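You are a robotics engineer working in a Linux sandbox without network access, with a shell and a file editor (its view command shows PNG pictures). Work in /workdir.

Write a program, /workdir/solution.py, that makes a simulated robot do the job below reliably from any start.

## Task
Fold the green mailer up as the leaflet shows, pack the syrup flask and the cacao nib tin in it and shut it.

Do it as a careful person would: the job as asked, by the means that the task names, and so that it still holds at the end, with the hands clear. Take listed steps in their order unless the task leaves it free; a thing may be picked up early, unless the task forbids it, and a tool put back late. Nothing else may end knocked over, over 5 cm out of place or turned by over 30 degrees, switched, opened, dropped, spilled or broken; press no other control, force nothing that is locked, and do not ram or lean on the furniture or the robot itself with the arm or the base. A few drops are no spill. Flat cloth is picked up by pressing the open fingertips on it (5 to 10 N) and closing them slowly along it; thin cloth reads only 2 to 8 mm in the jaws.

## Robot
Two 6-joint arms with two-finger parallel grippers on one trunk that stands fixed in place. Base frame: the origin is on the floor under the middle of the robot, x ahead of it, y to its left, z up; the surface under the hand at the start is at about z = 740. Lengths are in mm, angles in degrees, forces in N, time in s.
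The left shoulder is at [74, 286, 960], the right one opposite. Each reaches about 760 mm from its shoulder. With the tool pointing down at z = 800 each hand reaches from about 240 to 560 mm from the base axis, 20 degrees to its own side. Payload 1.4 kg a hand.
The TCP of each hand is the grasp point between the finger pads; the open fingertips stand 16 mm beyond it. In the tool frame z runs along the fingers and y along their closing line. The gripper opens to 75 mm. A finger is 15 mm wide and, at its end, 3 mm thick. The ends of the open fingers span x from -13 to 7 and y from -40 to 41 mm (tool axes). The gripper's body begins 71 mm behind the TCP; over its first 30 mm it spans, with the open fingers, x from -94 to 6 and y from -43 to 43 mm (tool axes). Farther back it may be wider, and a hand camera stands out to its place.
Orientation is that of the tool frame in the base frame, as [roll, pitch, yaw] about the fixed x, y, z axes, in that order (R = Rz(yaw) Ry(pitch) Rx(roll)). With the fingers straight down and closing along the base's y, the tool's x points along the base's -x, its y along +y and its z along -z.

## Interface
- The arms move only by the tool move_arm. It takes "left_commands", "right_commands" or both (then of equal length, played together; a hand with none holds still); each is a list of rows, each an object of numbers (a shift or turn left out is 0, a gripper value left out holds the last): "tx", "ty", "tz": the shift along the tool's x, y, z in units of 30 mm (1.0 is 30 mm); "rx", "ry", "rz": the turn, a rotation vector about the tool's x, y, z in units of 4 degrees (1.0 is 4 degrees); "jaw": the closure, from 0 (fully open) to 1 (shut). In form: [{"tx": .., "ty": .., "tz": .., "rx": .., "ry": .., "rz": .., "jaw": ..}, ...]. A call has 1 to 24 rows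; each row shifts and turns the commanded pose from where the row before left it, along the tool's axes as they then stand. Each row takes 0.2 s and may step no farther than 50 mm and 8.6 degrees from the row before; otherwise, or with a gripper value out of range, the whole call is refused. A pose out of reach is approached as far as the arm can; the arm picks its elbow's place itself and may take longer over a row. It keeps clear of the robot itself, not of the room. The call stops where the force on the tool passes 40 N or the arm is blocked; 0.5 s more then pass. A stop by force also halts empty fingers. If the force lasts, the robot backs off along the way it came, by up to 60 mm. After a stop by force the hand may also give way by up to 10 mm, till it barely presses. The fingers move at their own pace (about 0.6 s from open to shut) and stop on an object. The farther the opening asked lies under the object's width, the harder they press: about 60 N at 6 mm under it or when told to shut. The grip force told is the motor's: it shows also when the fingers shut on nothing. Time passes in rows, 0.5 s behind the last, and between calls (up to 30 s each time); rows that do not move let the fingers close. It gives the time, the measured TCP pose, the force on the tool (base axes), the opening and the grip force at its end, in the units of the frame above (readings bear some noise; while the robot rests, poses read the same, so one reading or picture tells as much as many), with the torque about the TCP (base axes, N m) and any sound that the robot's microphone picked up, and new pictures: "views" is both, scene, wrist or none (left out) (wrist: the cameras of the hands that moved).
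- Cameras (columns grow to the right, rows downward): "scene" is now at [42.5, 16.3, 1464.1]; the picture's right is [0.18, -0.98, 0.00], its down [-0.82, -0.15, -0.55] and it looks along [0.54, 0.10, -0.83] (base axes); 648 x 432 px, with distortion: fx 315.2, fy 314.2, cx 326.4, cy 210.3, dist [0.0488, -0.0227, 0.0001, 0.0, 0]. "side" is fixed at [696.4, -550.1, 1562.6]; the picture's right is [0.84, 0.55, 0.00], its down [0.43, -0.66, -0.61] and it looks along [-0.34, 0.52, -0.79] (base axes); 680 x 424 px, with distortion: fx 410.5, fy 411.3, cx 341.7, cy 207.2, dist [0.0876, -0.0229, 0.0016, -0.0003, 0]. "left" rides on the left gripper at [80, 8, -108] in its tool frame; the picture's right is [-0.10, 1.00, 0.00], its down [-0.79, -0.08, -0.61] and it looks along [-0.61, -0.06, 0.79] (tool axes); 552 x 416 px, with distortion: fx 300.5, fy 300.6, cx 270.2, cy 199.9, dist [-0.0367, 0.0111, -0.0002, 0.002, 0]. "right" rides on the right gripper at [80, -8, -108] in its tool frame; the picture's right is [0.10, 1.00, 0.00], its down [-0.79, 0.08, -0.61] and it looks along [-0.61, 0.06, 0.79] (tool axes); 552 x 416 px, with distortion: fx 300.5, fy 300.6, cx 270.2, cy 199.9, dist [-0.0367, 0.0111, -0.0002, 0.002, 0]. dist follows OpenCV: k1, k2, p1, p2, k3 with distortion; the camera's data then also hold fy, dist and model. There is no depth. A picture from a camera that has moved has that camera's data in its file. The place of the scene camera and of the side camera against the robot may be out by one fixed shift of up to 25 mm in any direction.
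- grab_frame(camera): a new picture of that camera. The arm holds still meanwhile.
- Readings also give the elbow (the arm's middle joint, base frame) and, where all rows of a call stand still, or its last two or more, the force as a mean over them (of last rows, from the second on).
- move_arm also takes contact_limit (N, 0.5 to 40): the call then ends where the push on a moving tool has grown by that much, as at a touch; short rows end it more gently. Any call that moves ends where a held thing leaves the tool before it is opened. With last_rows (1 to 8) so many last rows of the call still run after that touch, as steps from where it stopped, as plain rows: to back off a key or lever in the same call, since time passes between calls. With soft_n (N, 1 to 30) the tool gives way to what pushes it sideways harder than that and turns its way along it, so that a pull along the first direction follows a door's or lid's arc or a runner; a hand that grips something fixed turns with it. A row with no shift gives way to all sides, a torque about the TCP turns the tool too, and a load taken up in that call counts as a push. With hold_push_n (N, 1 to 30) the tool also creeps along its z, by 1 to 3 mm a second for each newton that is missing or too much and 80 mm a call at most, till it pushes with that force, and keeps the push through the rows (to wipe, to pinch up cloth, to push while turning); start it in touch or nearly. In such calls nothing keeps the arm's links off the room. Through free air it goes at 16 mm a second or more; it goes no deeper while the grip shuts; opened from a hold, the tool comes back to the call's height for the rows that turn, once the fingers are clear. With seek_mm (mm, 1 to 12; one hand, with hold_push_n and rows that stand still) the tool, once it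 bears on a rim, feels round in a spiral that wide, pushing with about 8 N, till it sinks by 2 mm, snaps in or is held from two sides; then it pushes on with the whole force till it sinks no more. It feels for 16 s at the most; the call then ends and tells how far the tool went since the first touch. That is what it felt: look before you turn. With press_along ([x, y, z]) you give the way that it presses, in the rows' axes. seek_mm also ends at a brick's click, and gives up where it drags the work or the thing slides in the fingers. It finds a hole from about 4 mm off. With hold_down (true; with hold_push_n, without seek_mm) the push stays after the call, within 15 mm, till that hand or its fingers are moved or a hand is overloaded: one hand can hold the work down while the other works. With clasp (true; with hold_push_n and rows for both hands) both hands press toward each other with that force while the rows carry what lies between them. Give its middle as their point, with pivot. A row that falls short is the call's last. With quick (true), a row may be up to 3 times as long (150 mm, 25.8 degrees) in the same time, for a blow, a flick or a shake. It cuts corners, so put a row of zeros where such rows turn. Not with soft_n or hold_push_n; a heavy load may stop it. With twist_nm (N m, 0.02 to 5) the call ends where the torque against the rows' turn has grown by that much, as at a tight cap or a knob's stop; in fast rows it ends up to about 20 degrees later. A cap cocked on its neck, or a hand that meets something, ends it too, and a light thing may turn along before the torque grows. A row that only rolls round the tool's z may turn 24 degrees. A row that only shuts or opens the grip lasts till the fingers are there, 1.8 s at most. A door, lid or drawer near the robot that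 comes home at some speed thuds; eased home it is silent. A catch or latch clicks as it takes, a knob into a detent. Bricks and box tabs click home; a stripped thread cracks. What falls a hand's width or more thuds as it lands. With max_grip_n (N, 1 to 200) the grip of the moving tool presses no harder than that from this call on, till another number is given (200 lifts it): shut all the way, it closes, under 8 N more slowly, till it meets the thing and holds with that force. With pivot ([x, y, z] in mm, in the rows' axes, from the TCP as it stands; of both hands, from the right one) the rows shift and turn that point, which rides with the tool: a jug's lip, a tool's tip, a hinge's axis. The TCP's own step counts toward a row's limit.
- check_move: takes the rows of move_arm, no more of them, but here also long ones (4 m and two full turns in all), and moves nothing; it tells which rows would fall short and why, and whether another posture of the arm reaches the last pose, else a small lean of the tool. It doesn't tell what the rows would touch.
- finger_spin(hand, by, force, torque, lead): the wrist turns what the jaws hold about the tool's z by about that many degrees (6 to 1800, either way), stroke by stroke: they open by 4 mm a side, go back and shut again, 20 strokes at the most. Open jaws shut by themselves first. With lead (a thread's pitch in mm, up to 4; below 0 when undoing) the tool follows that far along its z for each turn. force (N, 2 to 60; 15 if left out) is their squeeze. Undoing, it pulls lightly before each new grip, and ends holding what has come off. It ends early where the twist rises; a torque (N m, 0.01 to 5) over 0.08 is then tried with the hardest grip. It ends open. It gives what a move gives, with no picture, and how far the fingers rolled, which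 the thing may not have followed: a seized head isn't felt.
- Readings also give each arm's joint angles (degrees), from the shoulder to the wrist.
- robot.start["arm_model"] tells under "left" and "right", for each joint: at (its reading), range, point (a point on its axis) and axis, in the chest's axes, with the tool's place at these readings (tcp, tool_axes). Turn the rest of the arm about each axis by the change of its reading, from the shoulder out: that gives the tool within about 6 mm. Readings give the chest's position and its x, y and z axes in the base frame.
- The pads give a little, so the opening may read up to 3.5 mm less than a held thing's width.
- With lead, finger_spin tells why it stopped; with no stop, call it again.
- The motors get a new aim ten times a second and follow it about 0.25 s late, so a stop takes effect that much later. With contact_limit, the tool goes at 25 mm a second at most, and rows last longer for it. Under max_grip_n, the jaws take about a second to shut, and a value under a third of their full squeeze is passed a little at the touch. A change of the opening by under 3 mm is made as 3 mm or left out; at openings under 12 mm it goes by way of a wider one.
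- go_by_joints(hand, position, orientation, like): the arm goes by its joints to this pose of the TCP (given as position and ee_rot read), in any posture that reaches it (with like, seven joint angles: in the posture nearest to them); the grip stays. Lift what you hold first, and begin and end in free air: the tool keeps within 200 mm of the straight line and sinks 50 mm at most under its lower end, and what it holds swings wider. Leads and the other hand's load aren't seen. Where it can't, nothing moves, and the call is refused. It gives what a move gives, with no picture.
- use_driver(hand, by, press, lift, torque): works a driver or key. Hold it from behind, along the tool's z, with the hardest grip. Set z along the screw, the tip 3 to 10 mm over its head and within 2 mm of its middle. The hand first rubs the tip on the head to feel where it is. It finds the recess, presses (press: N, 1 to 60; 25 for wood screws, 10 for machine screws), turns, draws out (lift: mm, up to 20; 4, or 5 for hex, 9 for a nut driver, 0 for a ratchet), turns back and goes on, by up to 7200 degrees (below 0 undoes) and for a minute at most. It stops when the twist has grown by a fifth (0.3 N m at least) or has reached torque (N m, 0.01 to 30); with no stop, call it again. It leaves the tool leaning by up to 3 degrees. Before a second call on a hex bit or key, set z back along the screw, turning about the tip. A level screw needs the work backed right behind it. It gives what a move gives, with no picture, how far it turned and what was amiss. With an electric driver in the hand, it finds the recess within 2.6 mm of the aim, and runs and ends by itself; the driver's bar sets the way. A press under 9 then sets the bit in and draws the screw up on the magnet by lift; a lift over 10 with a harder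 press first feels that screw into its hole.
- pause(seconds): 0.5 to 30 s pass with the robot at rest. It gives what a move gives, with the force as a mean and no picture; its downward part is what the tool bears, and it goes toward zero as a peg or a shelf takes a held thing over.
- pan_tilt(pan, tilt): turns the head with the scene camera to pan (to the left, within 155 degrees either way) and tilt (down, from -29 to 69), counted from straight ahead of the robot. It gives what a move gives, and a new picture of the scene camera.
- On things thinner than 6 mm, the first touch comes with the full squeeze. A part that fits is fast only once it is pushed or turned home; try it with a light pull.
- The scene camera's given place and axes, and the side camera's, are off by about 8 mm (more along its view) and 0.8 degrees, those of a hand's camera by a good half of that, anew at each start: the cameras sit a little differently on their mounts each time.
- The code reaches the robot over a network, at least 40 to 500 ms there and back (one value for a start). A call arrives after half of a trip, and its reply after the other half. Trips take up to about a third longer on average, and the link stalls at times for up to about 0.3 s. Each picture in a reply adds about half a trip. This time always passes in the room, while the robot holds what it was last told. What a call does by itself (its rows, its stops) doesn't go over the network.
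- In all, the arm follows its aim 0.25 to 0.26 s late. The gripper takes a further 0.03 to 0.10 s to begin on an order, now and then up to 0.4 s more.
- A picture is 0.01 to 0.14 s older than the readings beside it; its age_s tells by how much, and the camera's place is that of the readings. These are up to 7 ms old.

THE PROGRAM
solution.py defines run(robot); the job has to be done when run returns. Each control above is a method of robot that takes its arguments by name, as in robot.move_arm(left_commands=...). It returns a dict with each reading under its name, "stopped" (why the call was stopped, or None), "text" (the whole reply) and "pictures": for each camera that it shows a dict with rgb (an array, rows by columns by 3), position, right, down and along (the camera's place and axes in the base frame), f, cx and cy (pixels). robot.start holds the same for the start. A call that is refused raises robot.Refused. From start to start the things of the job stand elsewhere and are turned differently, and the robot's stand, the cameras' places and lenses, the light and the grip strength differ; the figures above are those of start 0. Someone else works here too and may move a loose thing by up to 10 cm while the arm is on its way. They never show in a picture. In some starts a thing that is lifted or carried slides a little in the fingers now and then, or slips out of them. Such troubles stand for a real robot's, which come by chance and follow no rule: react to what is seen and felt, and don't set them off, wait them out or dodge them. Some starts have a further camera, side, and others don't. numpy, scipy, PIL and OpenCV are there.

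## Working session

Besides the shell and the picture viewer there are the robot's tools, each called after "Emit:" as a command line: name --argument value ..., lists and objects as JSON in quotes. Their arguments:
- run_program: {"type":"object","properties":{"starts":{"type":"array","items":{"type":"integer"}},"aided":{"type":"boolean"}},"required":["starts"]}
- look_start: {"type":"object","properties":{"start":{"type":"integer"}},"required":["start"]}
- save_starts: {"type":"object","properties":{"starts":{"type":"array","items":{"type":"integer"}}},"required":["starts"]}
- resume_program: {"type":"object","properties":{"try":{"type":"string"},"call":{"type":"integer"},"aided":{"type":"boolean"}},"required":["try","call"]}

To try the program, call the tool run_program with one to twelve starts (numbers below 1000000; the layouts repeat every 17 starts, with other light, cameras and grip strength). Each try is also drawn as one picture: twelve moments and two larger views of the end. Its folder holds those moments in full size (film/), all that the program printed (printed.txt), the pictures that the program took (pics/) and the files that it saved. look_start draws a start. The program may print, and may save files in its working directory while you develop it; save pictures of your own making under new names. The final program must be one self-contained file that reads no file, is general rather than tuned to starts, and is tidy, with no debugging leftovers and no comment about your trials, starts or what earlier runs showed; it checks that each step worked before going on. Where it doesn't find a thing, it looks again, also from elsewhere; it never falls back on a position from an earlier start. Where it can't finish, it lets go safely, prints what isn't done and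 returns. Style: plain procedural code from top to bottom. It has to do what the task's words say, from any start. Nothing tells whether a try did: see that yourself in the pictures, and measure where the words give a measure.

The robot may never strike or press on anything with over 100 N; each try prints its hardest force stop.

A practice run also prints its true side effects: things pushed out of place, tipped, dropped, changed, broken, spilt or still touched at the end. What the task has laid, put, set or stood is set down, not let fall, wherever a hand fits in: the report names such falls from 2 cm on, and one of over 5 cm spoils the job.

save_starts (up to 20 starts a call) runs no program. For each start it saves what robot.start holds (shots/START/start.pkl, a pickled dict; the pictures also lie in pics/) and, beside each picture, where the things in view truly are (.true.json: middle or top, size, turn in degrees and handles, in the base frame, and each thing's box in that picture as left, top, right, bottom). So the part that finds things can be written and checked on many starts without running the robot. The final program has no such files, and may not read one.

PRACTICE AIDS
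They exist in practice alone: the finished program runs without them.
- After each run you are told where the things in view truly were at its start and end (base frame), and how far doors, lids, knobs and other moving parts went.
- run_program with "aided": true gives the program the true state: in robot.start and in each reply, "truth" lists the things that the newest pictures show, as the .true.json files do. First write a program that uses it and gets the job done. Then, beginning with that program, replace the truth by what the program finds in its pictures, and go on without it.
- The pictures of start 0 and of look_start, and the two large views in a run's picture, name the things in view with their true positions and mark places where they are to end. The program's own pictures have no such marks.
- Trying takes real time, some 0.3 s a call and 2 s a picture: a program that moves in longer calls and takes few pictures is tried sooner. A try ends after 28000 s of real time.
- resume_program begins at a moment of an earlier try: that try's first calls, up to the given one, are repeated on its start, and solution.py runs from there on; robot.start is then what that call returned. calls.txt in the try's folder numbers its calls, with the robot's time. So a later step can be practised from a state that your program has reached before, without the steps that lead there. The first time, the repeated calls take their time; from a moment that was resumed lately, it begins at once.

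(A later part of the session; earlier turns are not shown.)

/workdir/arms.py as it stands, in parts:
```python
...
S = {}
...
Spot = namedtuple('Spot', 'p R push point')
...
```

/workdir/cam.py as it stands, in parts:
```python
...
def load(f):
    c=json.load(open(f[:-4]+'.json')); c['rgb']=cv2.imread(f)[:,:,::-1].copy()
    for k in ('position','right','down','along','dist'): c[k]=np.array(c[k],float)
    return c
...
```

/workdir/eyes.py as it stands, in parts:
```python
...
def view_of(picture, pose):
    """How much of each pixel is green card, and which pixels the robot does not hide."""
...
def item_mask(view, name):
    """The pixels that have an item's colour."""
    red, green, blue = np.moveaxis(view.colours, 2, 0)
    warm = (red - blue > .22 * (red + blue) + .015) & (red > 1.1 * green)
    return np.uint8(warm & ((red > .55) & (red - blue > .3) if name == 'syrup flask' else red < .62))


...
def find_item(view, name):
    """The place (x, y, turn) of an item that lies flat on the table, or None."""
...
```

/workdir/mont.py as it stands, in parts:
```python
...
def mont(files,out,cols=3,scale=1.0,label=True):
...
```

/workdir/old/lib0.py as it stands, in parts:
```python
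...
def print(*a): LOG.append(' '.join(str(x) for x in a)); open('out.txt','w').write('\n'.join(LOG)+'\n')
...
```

```bash
cd /workdir && cat mont.py | head -20; sed -n '/STAGE 2/,/^45 /p' runs/046_start6/out.txt | cut -c1-150; ls runs/046_start6/pics | grep png | tr '\n' ' '
```

```text
import sys,cv2,numpy as np,glob
def mont(files,out,cols=3,scale=1.0,label=True):
    ims=[]
    for f in files:
        im=cv2.imread(f) if isinstance(f,str) else f
        if scale!=1: im=cv2.resize(im,None,fx=scale,fy=scale,interpolation=cv2.INTER_AREA if scale<1 else cv2.INTER_CUBIC)
        if label and isinstance(f,str): cv2.putText(im,f.split('/')[-1][:-4],(4,14),0,0.5,(0,0,255),1,cv2.LINE_AA)
        ims.append(im)
    h=max(i.shape[0] for i in ims); w=max(i.shape[1] for i in ims)
    cols=min(cols,len(ims)); rows=-(-len(ims)//cols)
    M=np.zeros((rows*h,cols*w,3),np.uint8)
    for k,i in enumerate(ims): M[k//cols*h:k//cols*h+i.shape[0],k%cols*w:k%cols*w+i.shape[1]]=i
    cv2.imwrite(out,M)
if __name__=='__main__':
    mont(sys.argv[3:],'v/a.png',int(sys.argv[1]),float(sys.argv[2]))
== STAGE 2 clear_item cacao nib tin call 29 t 70.2 real 217
30   ITEM cacao nib tin None true (292 -533 750 -60 0)
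31 t72 locate:107 l(-570 123 212) lag(0 -1 -2) F(1 -1 0) o0 | 
32   ITEM cacao nib tin None true (292 -533 750 -60 0)
33 t74 park:15 l(-656 39 211) lag(-1 -2 -1) F(-1 2 0) o0 | 
34 t76 locate:107 l(-397 159 212) lag(-2 0 -2) F(-1 -3 -1) o0 | 
35   ITEM cacao nib tin None true (292 -533 750 -60 0)
36 t79 park:15 l(-657 39 212) lag(-1 -2 -2) F(0 -1 0) o0 | 
37 t81 locate:107 r(273 -48 210) lag(1 0 0) F(1 0 0) o0 | 
38   ITEM cacao nib tin None true (292 -533 750 -60 0)
39 t83 park:15 r(325 -158 209) lag(-2 -2 1) F(0 0 0) o0 | 
40 t85 locate:107 r(131 48 208) lag(0 4 2) F(0 -1 -1) o0 | 
41   ITEM cacao nib tin None true (292 -533 750 -60 0)
42 t88 park:15 r(324 -159 211) lag(-1 -1 -1) F(-2 0 0) o0 | 
  WITHDRAW the cacao nib tin is not found
44     
45 t90 withdraw:730 l(-488 62 194) lag(-1 2 1) F(-1 0 0) o0 | 
000_left.png 000_right.png 000_scene.png 000_side.png 002_scene.png 003_left.png 005_left.png 006_left.png 008_left.png 009_left.png 010_left.png 012_left.png 013_left.png 016_right.png 017_right.png 019_right.png 020_right.png 021_right.png 023_right.png 024_right.png 025_right.png 028_scene.png 029_scene.png 038_scene.png 039_scene.png 041_left.png 045_left.png 048_right.png 052_right.png 055_side.png 056_scene.png 061_scene.png 063_left.png 067_left.png 070_right.png 074_right.png 076_side.png 077_scene.png 081_scene.png 083_left.png 086_left.png 090_right.png 093_right.png 096_side.png 097_scene.png 100_side.png 101_scene.png 
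```

```bash
cd /workdir && P=runs/046_start6/pics; python3 mont.py 2 0.8 $P/039_scene.png $P/048_right.png $P/052_right.png $P/055_side.png
```

```text
(no output)
```

View /workdir/v/a.png

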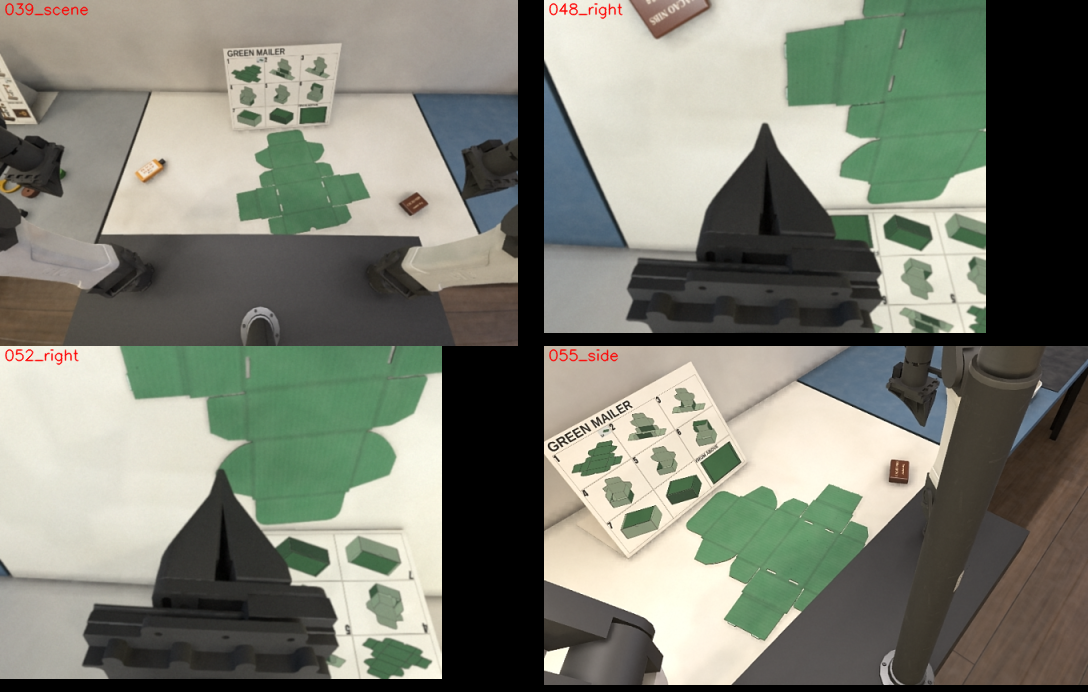

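```bash
cd /workdir && cat > ot.py <<'E'
"""offline helpers: load a stage state and pictures"""
import json,glob,sys,time,pickle,zlib,base64,re,os
exec(''.join(open(f).read() for f in ('arms.py','cams.py','mailer.py','eyes.py','job.py')))
import mont
np.set_printoptions(precision=1,suppress=True,linewidth=200)
def unplain(x):
    if isinstance(x,tuple) and x and isinstance(x[0],str) and x[0]=='Spot': return Spot(*x[1:])
    if isinstance(x,dict): return {k:unplain(v) for k,v in x.items()}
    return x
def state(run,k):
    st=pickle.loads(zlib.decompress(base64.b64decode(open('runs/%s/s%d.state'%(run,k)).read()))); S.update(unplain(st['S'])); S['reply']=st['reply']; return st
def pic(f):
    p=json.load(open(f[:-4]+'.json')); p['rgb']=cv2.imread(f)[:,:,::-1].copy(); return p
def call_pics(run):
    """picture files by call number"""
    return sorted(glob.glob('runs/%s/pics/*.png'%run))
E
cat > t.py <<'E'
exec(open('ot.py').read())
state('046_start6',2); p=pic('runs/046_start6/pics/039_scene.png'); print({k:v for k,v in p.items() if k!='rgb'})
v=view_of(p,S['eye']); print(find_item(v,'cacao nib tin'),find_item(v._replace(known=v.known*0+1),'cacao nib tin'))
cv2.imwrite('v/a.png',np.uint8(np.dstack([v.known,item_mask(v,'cacao nib tin'),v.green])*255))
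E
python3 t.py; head -3 runs/046_start6/calls.txt; cat runs/046_start6/pics/039_scene.json | head -c 600
```

```text
{'position': [34.9, -0.2, 1456.0], 'right': [-0.0019, -1.0, 0.0], 'down': [-0.8829, 0.0017, -0.4696], 'along': [0.4696, -0.0009, -0.8829], 'f': 257.9, 'cx': 326.4, 'cy': 210.3, 'fy': 257.1, 'dist': [0.0488, -0.0227, 0.0001, 0.0, 0], 'model': 'radial', 'age_s': 0.05}
None [ 296.1 -533.   -59.9]
1 1.7 s move_arm
2 3.1 s pan_tilt
3 8.7 s move_arm
{"position": [34.9, -0.2, 1456.0], "right": [-0.0019, -1.0, 0.0], "down": [-0.8829, 0.0017, -0.4696], "along": [0.4696, -0.0009, -0.8829], "f": 257.9, "cx": 326.4, "cy": 210.3, "fy": 257.1, "dist": [0.0488, -0.0227, 0.0001, 0.0, 0], "model": "radial", "age_s": 0.05}
```

```bash
cd /workdir && sed -n '/STAGE 3/,$p' runs/046_start13/out.txt | grep -v "drag\|park\|withdraw" | cut -c1-175 | head -48
```

```text
== STAGE 3 raise_end_walls call 37 t 96.3 real 285
39   SURVEY straighten:165 (414 71 -70) true (423 70 741 -70 0) amiss 0.00 cpu 0.2 | 
46   SURVEY straighten:165 (373 14 -81) true (382 13 742 -81 0) amiss 0.00 cpu 0.5 | 
47 t122 lift_blank:227 l(0 0 42) lag(0 0 -2) F(0 0 1) o66 | 
48 t124 lift_blank:228 l(2 0 9) lag(-2 0 -4) F(-1 0 16) o66 | box=(382 13 741 -81 0)
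49 t127 scoop:208 r(246 -5 52) lag(-1 0 -2) F(1 0 0) o40 | 
50 t128 scoop:209 r(244 -7 1) lag(-1 2 -1) F(2 -2 6) o40 | 
51 t131 scoop:211 r(235 -8 16) lag(0 3 1) F(2 0 0) o40 | Rwal=4 Rtop=2 Rlin=2
52 t134 scoop:213 r(246 -6 2) lag(-2 1 0) F(1 -1 6) o40 | Rwal=0
53 t137 scoop:215 r(214 -6 4) lag(1 1 -1) F(1 0 -1) o40 | Rwal=5
54 t138 lift_blank:231 r(202 10 26) lag(-2 0 5) F(-1 1 0) o40 | Rwal=10 Rtop=5 Rlin=5
55 t140 lift_blank:232 r(199 8 31) lag(2 2 0) F(-1 0 1) o2 | Rtop=8 Rlin=8
56 t144 lift_blank:237 l(-91 -109 336) lag(1 2 2) F(0 0 -1) o75 | box=(382 13 742 -81 0)
57 t148 lift_blank:238 r(174 -75 219) lag(0 2 4) F(-1 0 -2) o2 | box=(346 32 950 -94 48) back=3 Rwal=2 Rtop=-2 Rlin=-2
58 t150 lift_blank:240 l(-66 -39 258) lag(0 3 -3) F(1 0 0) o75 | box=(346 31 950 -94 48)
59 t152 lift_blank:241 l(-66 -39 255) lag(0 3 0) F(1 -1 0) o33 | box=(353 31 957 -97 47) back=0 front=-9 Rwal=4
  WITHDRAW the left hand missed the card
61     
68   SURVEY straighten:165 (310 -65 -96) true (319 -66 742 -96 0) amiss 0.00 cpu 0.5 | 
75   SURVEY straighten:165 (346 -18 -89) true (355 -19 742 -89 0) amiss 0.00 cpu 0.4 | 
82   SURVEY straighten:165 (346 -14 -89) true (355 -15 742 -89 0) amiss 0.00 cpu 0.2 | 
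89   SURVEY straighten:165 (355 -6 -87) true (364 -8 742 -87 0) amiss 0.00 cpu 0.2 | 
90 t223 lift_blank:227 l(-2 3 42) lag(2 -3 -2) F(0 1 1) o66 | lid=0
91 t225 lift_blank:228 l(-1 3 9) lag(1 -3 -4) F(-1 0 15) o66 | box=(364 -8 741 -87 0)
92 t228 scoop:208 r(239 -2 57) lag(6 -3 -7) F(-1 -1 0) o40 | 
93 t229 scoop:209 r(235 -7 4) lag(8 2 -4) F(1 -3 2) o40 | 
94 t232 scoop:211 r(212 -5 27) lag(23 0 -7) F(0 1 -1) o40 | 
95 t234 scoop:213 r(236 -8 6) lag(8 3 -1) F(0 0 0) o40 | 
96 t237 scoop:215 r(201 -10 10) lag(14 5 -5) F(1 0 0) o40 | 
97 t239 lift_blank:231 r(191 8 35) lag(10 2 -4) F(0 0 0) o40 | 
98 t241 lift_blank:232 r(191 7 37) lag(10 3 -5) F(0 0 0) o0 | 
  WITHDRAW the right hand missed the card
100     
107   SURVEY straighten:165 (350 3 -87) true (359 2 742 -87 0) amiss 0.00 cpu 0.2 | 
108 t262 lift_blank:227 l(-35 -29 10) lag(35 29 30) F(1 -1 10) o66 | box=(359 2 741 -87 0)
109 t264 lift_blank:228 l(-36 -32 1) lag(36 32 4) F(-1 -6 37) o65 | 
110 t266 scoop:208 r(247 -3 53) lag(-2 -2 -3) F(0 0 1) o40 | 
111 t268 scoop:209 r(244 -4 1) lag(-1 -1 -1) F(1 0 8) o40 | 
112 t271 scoop:211 r(235 -6 16) lag(0 1 1) F(3 -1 -1) o40 | Rwal=5
113 t273 scoop:213 r(248 -5 2) lag(-4 0 0) F(-1 -1 3) o40 | Rwal=2
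114 t276 scoop:215 r(213 -7 4) lag(2 2 -1) F(1 1 0) o40 | Rwal=6 Rtop=2
115 t278 lift_blank:231 r(203 11 28) lag(-2 -1 3) F(0 0 0) o40 | Rwal=12 Rtop=5 Rlin=4
116 t280 lift_blank:232 r(200 11 32) lag(1 -1 -1) F(-3 -2 0) o2 | Rtop=8 Rlin=8
117 t284 lift_blank:237 l(-78 -87 322) lag(-12 -5 16) F(-1 0 -1) o75 | box=(359 2 742 -87 0) Rwal=10
118 t287 lift_blank:238 r(173 -30 219) lag(-2 0 2) F(-1 -1 -1) o2 | box=(350 28 948 -95 47) back=3 Rwal=3 Rtop=-3 Rlin=-3
119 t289 lift_blank:240 l(-74 -25 233) lag(2 6 22) F(1 -1 1) o75 | box=(353 27 944 -95 47)
120 t291 lift_blank:241 l(-71 -28 230) lag(-1 9 25) F(0 -3 0) o62 | box=(344 21 936 -80 54) Lwal=-2 back=9 front=7 Rwal=-32 Rtop=4 Rlin=5
  WITHDRAW the left hand missed the card
```

```bash
cd /workdir && P=runs/046_start13/pics; ls $P | grep png | tr '\n' ' '; sed -n 55,63p runs/046_start13/calls.txt; cat crop.py
```

```text
000_left.png 000_right.png 000_scene.png 000_side.png 002_scene.png 003_left.png 005_left.png 006_left.png 008_left.png 009_left.png 011_left.png 012_left.png 013_left.png 016_right.png 018_right.png 019_right.png 021_right.png 022_right.png 023_right.png 025_right.png 026_right.png 029_scene.png 030_scene.png 039_scene.png 040_scene.png 049_scene.png 051_scene.png 060_scene.png 078_side.png 079_scene.png 087_scene.png 095_scene.png 103_scene.png 111_scene.png 122_side.png 123_scene.png 131_scene.png 147_side.png 148_scene.png 156_side.png 157_scene.png 55 140.1 s move_arm
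56 144.1 s move_arm
57 147.8 s move_arm
58 149.9 s move_arm
59 152.1 s move_arm
60 152.5 s grab_frame
61 153.0 s grab_frame
62 154.9 s move_arm
63 156.8 s move_arm
"""crop.py run scale cols names... : side/scene pictures cropped round the box"""
import sys,json,cv2,numpy as np,glob
from mont import mont
run,half,cols=sys.argv[1],int(sys.argv[2]),int(sys.argv[3]); out=[]
for n in sys.argv[4:]:
    f=glob.glob('runs/%s_*/pics/%03d_*.png'%(run,int(n)))[0]; im=cv2.imread(f); g=(im[...,1]>1.15*im[...,2].astype(float))&(im[...,1]>1.15*im[...,0].astype(float))&(im[...,1]>35)
    if 'side' in f or 'scene' in f:
        k,l,st,c=cv2.connectedComponentsWithStats(cv2.dilate(np.uint8(g),np.ones((3,3)))); u,v=c[1+np.argmax(st[1:,4])].astype(int)
        u=min(max(u,half),im.shape[1]-half); v=min(max(v,half),im.shape[0]-half)
        im=im[v-half:v+half,u-half:u+half]
    im=cv2.resize(im,(420,420) if im.shape[0]==im.shape[1] else (420,316),interpolation=cv2.INTER_CUBIC); im=np.uint8(255*(im/255.)**.7)
    im=cv2.copyMakeBorder(im,0,420-im.shape[0],0,0,0); cv2.putText(im,n,(4,16),0,.6,(0,0,255)); out.append(im)
mont(out,'v/a.png',cols)
```

```bash
cd /workdir && python3 - <<'E'
import cv2,numpy as np
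from mont import mont
P='runs/046_start13/pics/'
o=[]
for f in ('078_side','079_scene','147_side'):
    im=cv2.imread(P+f+'.png'); h,w=im.shape[:2]; im=im[h//2-150:h//2+90,w//2-130:w//2+130]
    o.append(np.uint8(255*(cv2.resize(im,None,fx=1.7,fy=1.7,interpolation=cv2.INTER_CUBIC)/255.)**.6))
mont(o,'v/a.png',3)
E
```

```text
(no output)
```

View /workdir/v/a.png

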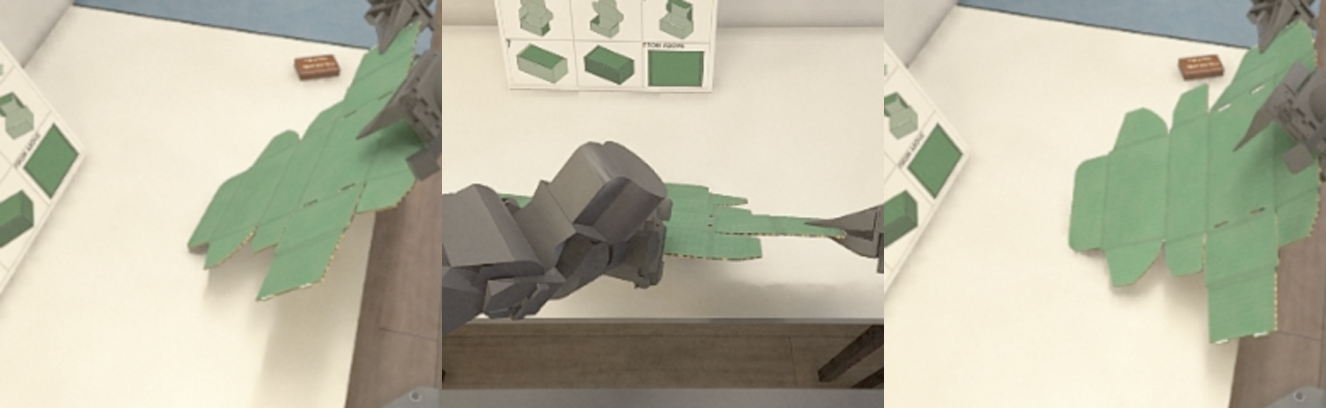

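```bash
cd /workdir && for i in 1 3 5; do echo "## $i"; grep "lift_blank:23[2-9]\|lift_blank:24[01]\|fold_back\|fold_front\|SURVEY raise" runs/046_start$i/out.txt | cut -c1-190; grep "SURVEY straighten" runs/046_start$i/out.txt | head -1; done; grep -A3 "^roll" runs/027*/out.txt | cut -c1-200
```

```text
## 1
55 t127 lift_blank:232 r(200 8 32) lag(1 2 -1) F(-2 -1 0) o2 | box=(371 14 741 -85 0) Rlin=9 Rtop=8
56 t131 lift_blank:237 l(-86 -107 332) lag(1 0 6) F(1 0 -1) o75 | box=(372 14 742 -85 0)
57 t134 lift_blank:238 r(179 -50 220) lag(-2 1 3) F(1 1 0) o2 | box=(347 32 948 -94 48) Rlin=-2 Rtop=-2 back=3 Rwal=2
58 t136 lift_blank:240 l(-67 -34 256) lag(0 0 -1) F(0 0 1) o75 | 
59 t138 lift_blank:241 l(-67 -34 254) lag(0 0 1) F(0 -1 1) o2 | box=(359 32 958 -99 47) Rtop=0 back=0 Rwal=6
62 t148 fold_back_wall:263 l(-13 -11 50) lag(-2 2 5) F(-3 -1 1) o2 | box=(375 -15 850 -44 68) back=44 front=3 lid=13
63 t152 fold_back_wall:265 l(-17 -11 -8) lag(2 2 8) F(1 -4 12) o2 | box=(418 31 781 -44 139) Lwal=-2 back=137 front=-4 lid=2
64 t156 fold_back_wall:266 l(-14 -14 -2) lag(-2 4 2) F(-2 -1 0) o2 | box=(362 -25 789 -44 56) Lwal=0 back=56 front=0 lid=0 Rwal=1
65 t157 fold_back_wall:267 l(-15 -12 -1) lag(-1 2 1) F(-1 0 1) o10 | box=(363 -25 789 -44 57)
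66 t160 fold_front_wall:282 l(37 -69 118) lag(1 0 3) F(1 1 1) o10 | box=(362 -24 789 -45 56)
67 t161 fold_front_wall:283 l(38 -68 118) lag(1 0 3) F(0 0 0) o2 | box=(364 -22 790 -44 56)
68 t164 fold_front_wall:285 l(-15 -32 -6) lag(-1 11 8) F(0 -2 5) o2 | box=(403 42 742 -44 0) front=86
69 t166 fold_front_wall:288 l(-19 -33 -7) lag(3 11 8) F(2 -2 5) o2 | box=(408 49 741 -44 0) front=136 Rfe=-2
70 t170 fold_front_wall:289 l(-30 -49 -5) lag(2 5 7) F(-1 -2 1) o2 | box=(376 7 742 -89 0) front=81
71 t172 fold_front_wall:292 l(-30 -48 -3) lag(1 3 5) F(0 0 -1) o75 | box=(376 7 741 -89 0) front=69
72 t173 fold_front_wall:293 l(-31 -46 67) lag(2 2 4) F(0 0 -1) o75 | 
74   SURVEY raise_end_walls:305 (371 2 -90) true (376 7 741 -89 0) amiss 0.00 front 68/69 back 57/56 cpu 0.7 | 
39   SURVEY straighten:165 (371 26 -87) true (377 31 741 -87 0) amiss 0.00 cpu 0.2 | 
## 3
55 t135 lift_blank:232 r(200 7 30) lag(1 3 1) F(-1 -1 1) o2 | Rwal=8 Rtop=9 Rlin=10
56 t139 lift_blank:237 l(-88 -101 336) lag(0 0 3) F(0 1 1) o75 | box=(368 16 742 -81 0)
57 t142 lift_blank:238 r(173 -71 219) lag(3 2 4) F(0 1 -1) o2 | box=(336 35 947 -93 48) back=3 Rwal=0 Rtop=-2 Rlin=-2
58 t144 lift_blank:240 l(-64 -31 258) lag(0 1 -3) F(0 -1 1) o75 | box=(336 35 948 -93 48)
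59 t146 lift_blank:241 l(-64 -31 257) lag(0 2 -2) F(1 -1 0) o33 | box=(347 35 958 -97 47) back=0 front=-10 Rtop=1 Rlin=1
91 t215 lift_blank:232 r(192 6 37) lag(9 4 -6) F(-1 0 1) o0 | 
124 t284 lift_blank:232 r(199 12 32) lag(2 -2 -1) F(-3 1 0) o2 | Rtop=8 Rlin=8
125 t289 lift_blank:237 l(-81 -98 343) lag(0 -1 -5) F(1 1 1) o75 | box=(360 13 742 -85 0)
126 t292 lift_blank:238 r(183 -42 217) lag(-4 1 3) F(1 2 -1) o2 | box=(342 28 947 -94 47) back=3 Rwal=2 Rtop=-3 Rlin=-3
127 t294 lift_blank:240 l(-65 -25 263) lag(1 -2 -8) F(0 -1 0) o75 | 
128 t296 lift_blank:241 l(-65 -24 261) lag(2 -2 -6) F(0 0 0) o2 | box=(356 27 960 -99 47) back=0 Rwal=4 Rtop=0 Rlin=0
131 t306 fold_back_wall:263 l(-8 2 54) lag(-4 -4 1) F(1 1 1) o2 | box=(379 -17 850 -44 64) back=40 front=6 lid=13
132 t309 fold_back_wall:265 l(-22 8 -6) lag(10 -10 6) F(-2 -5 11) o2 | box=(422 32 781 -43 139) back=137 front=-6 lid=2
133 t313 fold_back_wall:266 l(-12 0 2) lag(0 -3 -2) F(-3 0 1) o2 | box=(366 -26 789 -44 56) back=57 front=1 Rwal=2 lid=0
134 t314 fold_back_wall:267 l(-13 2 3) lag(1 -4 -3) F(-1 0 0) o10 | box=(367 -26 789 -44 57)
135 t317 fold_front_wall:282 l(39 -57 119) lag(3 -5 2) F(-1 0 0) o10 | 
136 t319 fold_front_wall:283 l(38 -57 119) lag(4 -5 2) F(1 1 1) o2 | box=(366 -26 789 -44 56)
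137 t322 fold_front_wall:285 l(-10 -21 -4) lag(-2 7 6) F(2 0 2) o2 | box=(405 34 742 -44 0) front=86
138 t324 fold_front_wall:288 l(-18 -20 -5) lag(5 6 6) F(1 -3 6) o2 | box=(410 43 741 -44 0) front=136 Rfe=-2
139 t328 fold_front_wall:289 l(-33 -39 -3) lag(8 2 4) F(-1 -1 1) o2 | box=(372 3 742 -89 0) front=81
140 t329 fold_front_wall:292 l(-30 -34 -1) lag(5 -3 2) F(0 0 0) o75 | box=(372 3 741 -89 0) front=69
141 t331 fold_front_wall:293 l(-29 -34 68) lag(4 -3 4) F(-1 1 -1) o75 | 
143   SURVEY raise_end_walls:305 (372 2 -89) true (372 3 741 -89 0) amiss 0.00 front 69/69 back 56/56 cpu 0.5 | 
32   SURVEY straighten:165 (391 127 -65) true (391 127 741 -64 0) amiss 0.00 cpu 0.2 | 
## 5
69 t184 lift_blank:232 r(201 10 31) lag(0 0 0) F(-4 0 -1) o2 | Rtop=8 Rlin=8
70 t188 lift_blank:237 l(-84 -93 336) lag(0 0 2) F(-1 1 -1) o75 | box=(350 5 742 -89 0) Rwal=10
71 t191 lift_blank:238 r(176 -22 216) lag(-2 1 4) F(1 0 -1) o2 | box=(349 29 947 -96 47) back=3 Rwal=3 Rtop=-2 Rlin=-2
72 t194 lift_blank:240 l(-70 -20 259) lag(0 1 -4) F(0 0 0) o75 | 
73 t196 lift_blank:241 l(-71 -21 255) lag(1 2 0) F(0 1 1) o2 | box=(360 28 956 -100 47) back=0 Rwal=5 Rtop=1 Rlin=0
76 t206 fold_back_wall:263 l(-18 7 51) lag(-2 1 4) F(-1 -1 0) o2 | box=(378 -11 848 -45 60) front=9 back=36 lid=13
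77 t210 fold_back_wall:265 l(-31 21 -5) lag(11 -13 5) F(-2 1 14) o2 | box=(423 37 781 -44 139) Lwal=-2 front=-6 back=137 lid=2
78 t214 fold_back_wall:266 l(-18 5 1) lag(-1 3 -1) F(-3 0 0) o2 | box=(362 -24 788 -44 55) Lwal=0 front=2 back=58 Rwal=2 lid=0
79 t216 fold_back_wall:267 l(-21 5 0) lag(1 3 0) F(0 0 0) o10 | box=(363 -23 789 -44 56) back=56
80 t219 fold_front_wall:282 l(35 -50 118) lag(2 2 3) F(1 0 0) o10 | box=(362 -23 789 -44 56)
81 t221 fold_front_wall:283 l(35 -50 118) lag(2 2 3) F(0 1 0) o2 | box=(362 -24 788 -44 55)
82 t224 fold_front_wall:285 l(-12 -15 -4) lag(-8 11 5) F(2 0 1) o2 | box=(401 33 742 -45 0) front=86
83 t227 fold_front_wall:288 l(-21 -14 -4) lag(1 10 6) F(2 -2 5) o2 | box=(405 43 741 -44 0) front=136 Rfe=-2
84 t231 fold_front_wall:289 l(-35 -34 -3) lag(4 6 5) F(-1 -2 0) o2 | box=(372 4 742 -89 0) front=81
85 t232 fold_front_wall:292 l(-35 -33 -2) lag(4 6 3) F(0 0 0) o75 | box=(372 4 741 -89 0) front=70
86 t234 fold_front_wall:293 l(-33 -31 68) lag(2 4 3) F(-1 0 -1) o75 | 
88   SURVEY raise_end_walls:305 (370 2 -90) true (372 4 741 -89 0) amiss 0.00 front 69/70 back 57/56 cpu 0.6 | 
39   SURVEY straighten:165 (351 100 -118) true (353 101 741 -117 0) amiss 0.00 cpu 0.3 | 
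roll t 69.6 | r [206.4  14.    7.6] lag [-0.4 -3.6  3.8] F [-1.5  0.6 -1.3] o 2 | box(344,33,946,-97,t47) bw=3 row=4
    want [349.1  34.5 960.9] box(344,33,946,-97,t47) bw=3 row=4
MARK rolled t 69.6 calls 6
reach t 72.8 | l [-34.6 -46.1   4.3] lag [-0.4  1.6 -2.9] F [ 0.1 -0.7  0.6] o 75 | box(344,33,946,-97,t47) bw=3 row=4
```

```bash
cd /workdir && sed -n '/STAGE 5/,/WITHDRAW/p' runs/046_start1/out.txt | grep -v "drag\|park\|withdraw\|scoop\|hold:\|sweep_ear:35[017]" | sed 's/ cpu [0-9.]*//' | cut -c1-200
```

```text
== STAGE 5 fold_ears left call 75 t 176.8 real 658
76   SURVEY fold_ears:358 (371 2 -90) true (376 7 741 -89 0) amiss 0.00 Lbe 8/0 Lfe 0/-1 back 57/56 front 68/69 | 
79 t191 sweep_ear:348 l(-128 102 26) lag(2 1 1) F(0 0 0) o0 | 
83 t200 sweep_ear:352 l(-200 19 75) lag(0 1 5) F(0 0 -1) o0 | Lbe=85 back=45
84 t203 sweep_ear:348 l(-127 -104 24) lag(1 1 3) F(-2 1 -1) o0 | 
87 t211 sweep_ear:352 l(-198 -22 78) lag(-2 2 2) F(0 -1 0) o0 | Lfe=84
88   SURVEY fold_ears:364 (370 1 -90) true (376 7 741 -89 0) amiss 0.00 Lbe 87/85 Lfe 83/84 back 45/45 front 57/54 | 
== RESULT 5 fold_ears True | box=(376 7 741 -89 0) syrup=(364 441 751 81 0) cacao=(373 -418 750 72 0) Rlin=-1 Lfe=84 Lbe=85 back=45 front=54 Lwin=1 Rwal=1 Rfe=-1 tuck=1
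== STAGE 6 fold_ears right call 90 t 218.4 real 799
91   SURVEY fold_ears:358 (370 1 -90) true (376 7 741 -89 0) amiss 0.00 Rbe -4/0 Rfe -2/-1 back 44/45 front 55/54 | 
94 t230 sweep_ear:348 r(127 103 28) lag(-1 0 -1) F(0 0 0) o0 | 
97 t238 sweep_ear:352 r(200 17 77) lag(0 3 3) F(-1 0 0) o0 | back=47 Rbe=80
98 t241 sweep_ear:348 r(127 -103 25) lag(-1 0 2) F(1 2 -2) o0 | 
102 t250 sweep_ear:352 r(199 -23 78) lag(1 3 2) F(0 -2 -1) o0 | front=54 Rfe=87
103   SURVEY fold_ears:364 (370 2 -90) true (376 7 741 -89 0) amiss 0.00 Rbe 81/80 Rfe 90/87 back 46/47 front 56/54 | 
== RESULT 6 fold_ears True | box=(376 7 741 -89 0) syrup=(364 441 751 81 0) cacao=(373 -418 750 72 0) Rlin=-1 Lfe=84 Lbe=82 back=47 front=54 Rbe=80 Rwal=1 Rfe=87 tuck=1
== STAGE 7 crease_right_wall call 105 t 257.4 real 946
106   SURVEY crease_right_wall:393 (370 2 -90) true (376 7 741 -89 0) amiss 0.00 Rwal 1/1 back 46/47 front 55/54 | 
114 t278 raise_door:386 r(176 -9 28) lag(-2 4 1) F(1 -2 0) o75 | Rlin=6 Rtop=6 Rwal=17
115 t282 raise_door:387 r(71 -8 52) lag(-9 3 3) F(5 -2 1) o75 | box=(376 8 741 -89 0) Rlin=1 Rtop=1 back=44 front=50 Rbe=138 Rwal=116 Rfe=147
116 t283 raise_door:387 r(67 -9 50) lag(-14 4 5) F(6 0 1) o75 | back=41 front=47 Rbe=146 Rwal=120 Rfe=156
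117 t284 raise_door:387 r(65 -8 49) lag(-18 3 6) F(6 -1 0) o75 | Rlin=-1 Rtop=-1 front=44 Rbe=148 Rwal=122
118 t287 crease_right_wall:396 r(218 -8 122) lag(0 3 2) F(-1 -1 0) o75 | back=45 front=54 Rbe=82 Rwal=63 Rfe=89
121   SURVEY crease_right_wall:401 (370 2 -90) true (376 7 741 -89 0) amiss 0.00 Rwal 62/63 back 44/45 front 54/54 Rfe 89/89 Rbe 84/82 | 
== RESULT 7 crease_right_wall True | box=(376 7 741 -89 0) syrup=(364 441 751 81 0) cacao=(373 -418 750 72 0) Rlin=-1 Lfe=83 Rtop=-1 Lbe=82 back=45 front=54 Rbe=82 Rwal=63 Rfe=89 tuck=1
== STAGE 8 close_right_wall call 121 t 292.4 real 1077
122   SURVEY close_right_wall:504 (370 2 -90) true (376 7 741 -89 0) amiss 0.00 back 44/45 front 54/54 Lfe 84/83 Lbe 84/82 Rwal 62/63 Rtop -2/-1 Rlin 2/-1 | 
125 t305 close_right_wall:506 l(-124 1 124) lag(4 -1 1) F(0 1 -1) o30 | 
126 t307 draw_wall:412 l(-76 64 101) lag(2 -2 -1) F(0 1 0) o24 | 
127 t309 draw_wall:413 l(-77 68 71) lag(3 -5 -1) F(0 -1 6) o24 | back=43
128 t311 draw_wall:414 l(-75 17 64) lag(1 9 2) F(0 -1 4) o24 | back=84 Rbe=84 Rwal=61
129 t313 draw_wall:416 l(-76 16 95) lag(1 2 3) F(1 0 0) o24 | back=65 Rbe=82
130 t314 draw_wall:412 l(-75 -48 100) lag(1 -2 0) F(-1 1 1) o24 | 
131 t316 draw_wall:413 l(-76 -41 73) lag(2 -8 -3) F(-1 0 6) o24 | front=58
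132 t318 draw_wall:414 l(-75 -18 65) lag(1 -8 1) F(0 3 3) o24 | Lfe=86 front=78
133 t320 draw_wall:416 l(-77 -20 95) lag(1 2 4) F(-1 0 0) o24 | Lfe=84 front=70
134 t321 close_end_walls:427 l(-74 2 98) lag(2 -2 0) F(0 0 0) o75 | 
135 t322 close_end_walls:428 l(-73 1 82) lag(1 -1 0) F(-1 0 2) o75 | 
136 t324 close_end_walls:429 l(-74 3 70) lag(2 -3 -2) F(0 -2 10) o75 | 
137 t325 close_end_walls:431 l(-76 4 65) lag(4 -4 1) F(-2 -1 14) o49 | back=76 front=75
138 t327 close_end_walls:432 l(-76 2 60) lag(4 -2 2) F(-1 0 18) o30 | Lfe=82 Lbe=81 back=85 front=82 Rbe=85
139   SURVEY close_right_wall:512 (368 2 -90) true (376 7 741 -89 0) amiss 0.00 back 85/85 front 83/82 | 
141 t333 close_right_wall:520 r(216 -17 162) lag(-1 3 3) F(-1 -1 1) o30 | 
142 t335 roll_wall:494 r(236 -14 31) lag(-1 0 1) F(-1 -1 1) o20 | box=(376 7 742 -89 0)
143 t338 wrap:454 r(125 -15 50) lag(0 1 0) F(1 1 0) o58 | Rbe=89 Rwal=89
144 t339 wrap:455 r(102 -19 50) lag(-3 5 4) F(3 -2 0) o58 | box=(376 7 742 -89 1) Rlin=11 Rtop=46 Rbe=108 Rwal=92 Rfe=99
145 t340 wrap:455 r(98 -19 55) lag(-1 5 4) F(1 0 1) o58 | Rlin=9 Rtop=44 Rbe=106
146 t342 wrap:456 r(102 -25 49) lag(-4 11 6) F(1 -1 2) o58 | box=(376 7 741 -89 0) Rlin=39 Rtop=79 Rbe=96 Rfe=97
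147 t345 wrap:457 r(96 -18 15) lag(0 4 -2) F(-1 0 3) o35 | Rlin=83 Rtop=74 Rbe=90 Rwal=90 Rfe=93
148 t346 wrap:458 r(97 -19 14) lag(-1 5 -1) F(0 0 1) o35 | 
149 t347 wrap:458 r(99 -18 12) lag(-3 9 0) F(1 -1 1) o35 | 
150 t348 wrap:458 r(99 -17 12) lag(-3 12 2) F(0 -1 0) o35 | box=(376 7 742 -89 0) Rlin=85
151 t350 wrap:461 r(91 -12 13) lag(0 7 0) F(1 -1 1) o8 | box=(377 8 741 -89 0) Rlin=112 Rtop=68 Rfe=90
152 t352 lock:471 r(87 -10 11) lag(4 5 3) F(-2 2 19) o8 | 
153 t354 lock:473 r(86 -9 12) lag(5 4 1) F(-1 0 17) o9 | 
154 t356 lock:473 r(86 -9 12) lag(5 4 2) F(-1 0 17) o9 | 
155 t358 lock:473 r(86 -9 8) lag(5 4 5) F(-2 1 13) o9 | 
156 t359 lock:474 r(94 -14 8) lag(-4 6 7) F(-1 0 -1) o30 | Rlin=108 Rtop=64
157 t362 lock:475 r(150 -10 131) lag(0 0 -1) F(0 -1 0) o30 | box=(377 8 742 -89 0) Rlin=67 Rtop=42 Rwal=65
158   SURVEY lock:476 (370 3 -89) true (377 8 742 -89 0) amiss 0.00 Rwal 65/65 Rtop 40/42 Rlin 65/67 | 
159 t367 roll_wall:494 r(235 -18 32) lag(0 4 0) F(-2 0 0) o20 | Rfe=88
160 t370 wrap:454 r(124 -15 50) lag(1 1 0) F(0 1 1) o58 | Rbe=86
161 t372 wrap:455 r(97 -19 51) lag(2 5 3) F(0 3 -1) o58 | Rbe=89 Rwal=88
162 t372 wrap:455 r(99 -20 53) lag(2 6 3) F(1 0 -1) o58 | 
163 t375 wrap:456 r(102 -26 47) lag(-4 12 8) F(0 -2 1) o58 | box=(377 8 741 -89 0) Rlin=77 Rtop=49 Rwal=86
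164 t377 wrap:457 r(98 -20 10) lag(-2 6 3) F(0 0 1) o35 | Rlin=98 Rtop=61 Rwal=89
165 t378 wrap:458 r(99 -21 11) lag(-3 7 2) F(0 -1 0) o35 | box=(377 8 742 -89 0)
166 t379 wrap:458 r(100 -20 11) lag(-4 12 5) F(0 -3 0) o35 | 
167 t380 wrap:458 r(100 -17 12) lag(-4 15 6) F(0 1 -1) o35 | box=(378 8 742 -88 0)
168 t382 wrap:461 r(93 -10 13) lag(-2 8 5) F(0 0 0) o8 | Rlin=116 Rtop=64 Lbe=83 Rfe=90
169 t384 lock:471 r(88 -8 11) lag(3 7 7) F(-2 2 12) o8 | box=(378 8 741 -88 0)
170 t386 lock:473 r(88 -8 11) lag(3 6 7) F(-1 1 12) o9 | 
171 t388 lock:473 r(88 -8 11) lag(3 7 7) F(-1 1 12) o9 | 
172 t390 lock:473 r(88 -8 11) lag(3 7 7) F(-1 2 10) o9 | 
173 t392 lock:474 r(91 -12 12) lag(-1 4 3) F(0 0 -2) o30 | box=(378 8 742 -88 0) Rlin=107
174 t395 lock:475 r(150 -9 130) lag(0 -1 0) F(0 -2 0) o30 | Rlin=70 Rtop=42 Rwal=65
175   SURVEY lock:476 (371 3 -88) true (378 8 742 -88 0) amiss 0.00 Rwal 68/65 Rtop 8/42 Rlin 101/70 | 
176 t399 roll_wall:494 r(234 -18 32) lag(1 4 0) F(0 0 1) o20 | 
177 t402 wrap:454 r(122 -17 51) lag(3 3 -1) F(1 2 -2) o58 | Rbe=86
178 t404 wrap:455 r(97 -20 51) lag(2 6 3) F(1 0 -1) o58 | Rbe=89 Rwal=89
179 t405 wrap:455 r(99 -21 52) lag(2 7 4) F(0 -1 0) o58 | 
180 t407 wrap:456 r(104 -27 45) lag(-6 13 10) F(2 -2 0) o58 | box=(378 8 741 -88 0) Rlin=79 Rtop=48 Rwal=85
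181 t410 wrap:457 r(98 -21 10) lag(-2 7 3) F(0 -1 1) o35 | Rlin=100 Rtop=59 Rwal=89
182 t411 wrap:458 r(98 -21 11) lag(-2 7 2) F(-1 0 -1) o35 | box=(378 8 742 -88 0)
183 t412 wrap:458 r(100 -20 10) lag(-4 13 6) F(0 -1 0) o35 | 
184 t413 wrap:458 r(100 -14 14) lag(-4 14 5) F(0 -1 1) o35 | box=(379 7 742 -88 0)
185 t415 wrap:461 r(94 -9 14) lag(-3 8 4) F(0 0 2) o8 | box=(380 8 742 -87 0) Rlin=116 Rtop=64
186 t417 lock:471 r(87 -5 13) lag(4 4 5) F(-2 3 12) o8 | box=(380 8 741 -87 0)
187 t418 lock:473 r(88 -6 13) lag(3 5 6) F(-1 2 12) o9 | 
188 t420 lock:473 r(88 -6 12) lag(3 6 6) F(-1 2 12) o9 | 
189 t422 lock:473 r(88 -7 12) lag(3 6 7) F(-1 2 11) o9 | 
190 t424 lock:474 r(92 -13 11) lag(-2 5 4) F(-1 0 -1) o30 | box=(380 8 742 -87 0) Rlin=107
191 t427 lock:475 r(149 -11 131) lag(1 1 -1) F(-1 -3 1) o30 | Rlin=70 Rtop=42 Rwal=65
192   SURVEY lock:476 (373 3 -88) true (380 8 742 -87 0) amiss 0.00 Rwal 66/65 Rtop 26/42 Rlin 86/70 | 
193   SURVEY roll_wall:499 (373 3 -88) true (380 8 742 -87 0) amiss 0.00 Rwal 68/65 Rtop 12/42 Rlin 99/70 | 
194 t432 close_right_wall:523 l(-56 0 64) lag(0 0 0) F(-1 1 2) o30 | box=(379 7 741 -87 0) Lfe=101 Lbe=101 front=80
195 t435 close_right_wall:524 l(-151 1 128) lag(1 -1 2) F(0 1 0) o30 | Rlin=68 Lfe=84 Lbe=86 Rbe=82
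== RESULT 8 close_right_wall False | box=(379 7 741 -87 0) syrup=(364 441 751 81 0) cacao=(373 -418 750 72 0) Rlin=68 Lfe=84 Rtop=41 Lbe=86 back=84 front=80 Rbe=82 Rwal=64 Rfe=89 tuck=1
197   SURVEY close_right_wall:504 (376 1 -87) true (379 7 741 -87 0) amiss 0.00 back 67/84 front 68/80 Lfe 83/84 Lbe 88/86 Rwal 65/64 Rtop 60/41 Rlin 69/68 | 
200 t449 close_right_wall:506 l(-123 5 125) lag(3 -5 0) F(0 2 0) o30 | 
201 t451 close_end_walls:427 l(-73 1 98) lag(1 -1 0) F(0 1 1) o75 | 
202 t452 close_end_walls:428 l(-72 2 83) lag(0 -2 -1) F(0 1 1) o75 | 
203 t453 close_end_walls:428 l(-73 0 82) lag(1 -2 0) F(0 0 0) o75 | 
204 t455 close_end_walls:429 l(-90 -16 35) lag(18 13 33) F(-1 0 1) o75 | Rlin=72 front=73 Rbe=85 Rwal=74 Rfe=118
205 t456 close_end_walls:431 l(-100 -24 18) lag(28 22 48) F(0 1 0) o50 | Rlin=70 front=70 Rbe=82 Rwal=65 Rfe=89
206 t457 close_end_walls:432 l(-105 -30 7) lag(33 28 55) F(0 0 3) o30 | 
207   SURVEY close_right_wall:512 (366 -42 -85) true (372 -36 741 -85 0) amiss 0.01 back 62/63 front 124/70 | 
208 t461 close_right_wall:515 l(-96 9 79) lag(24 -9 21) F(0 3 -2) o30 |  !! SHORT
  WITHDRAW a place is out of reach
```

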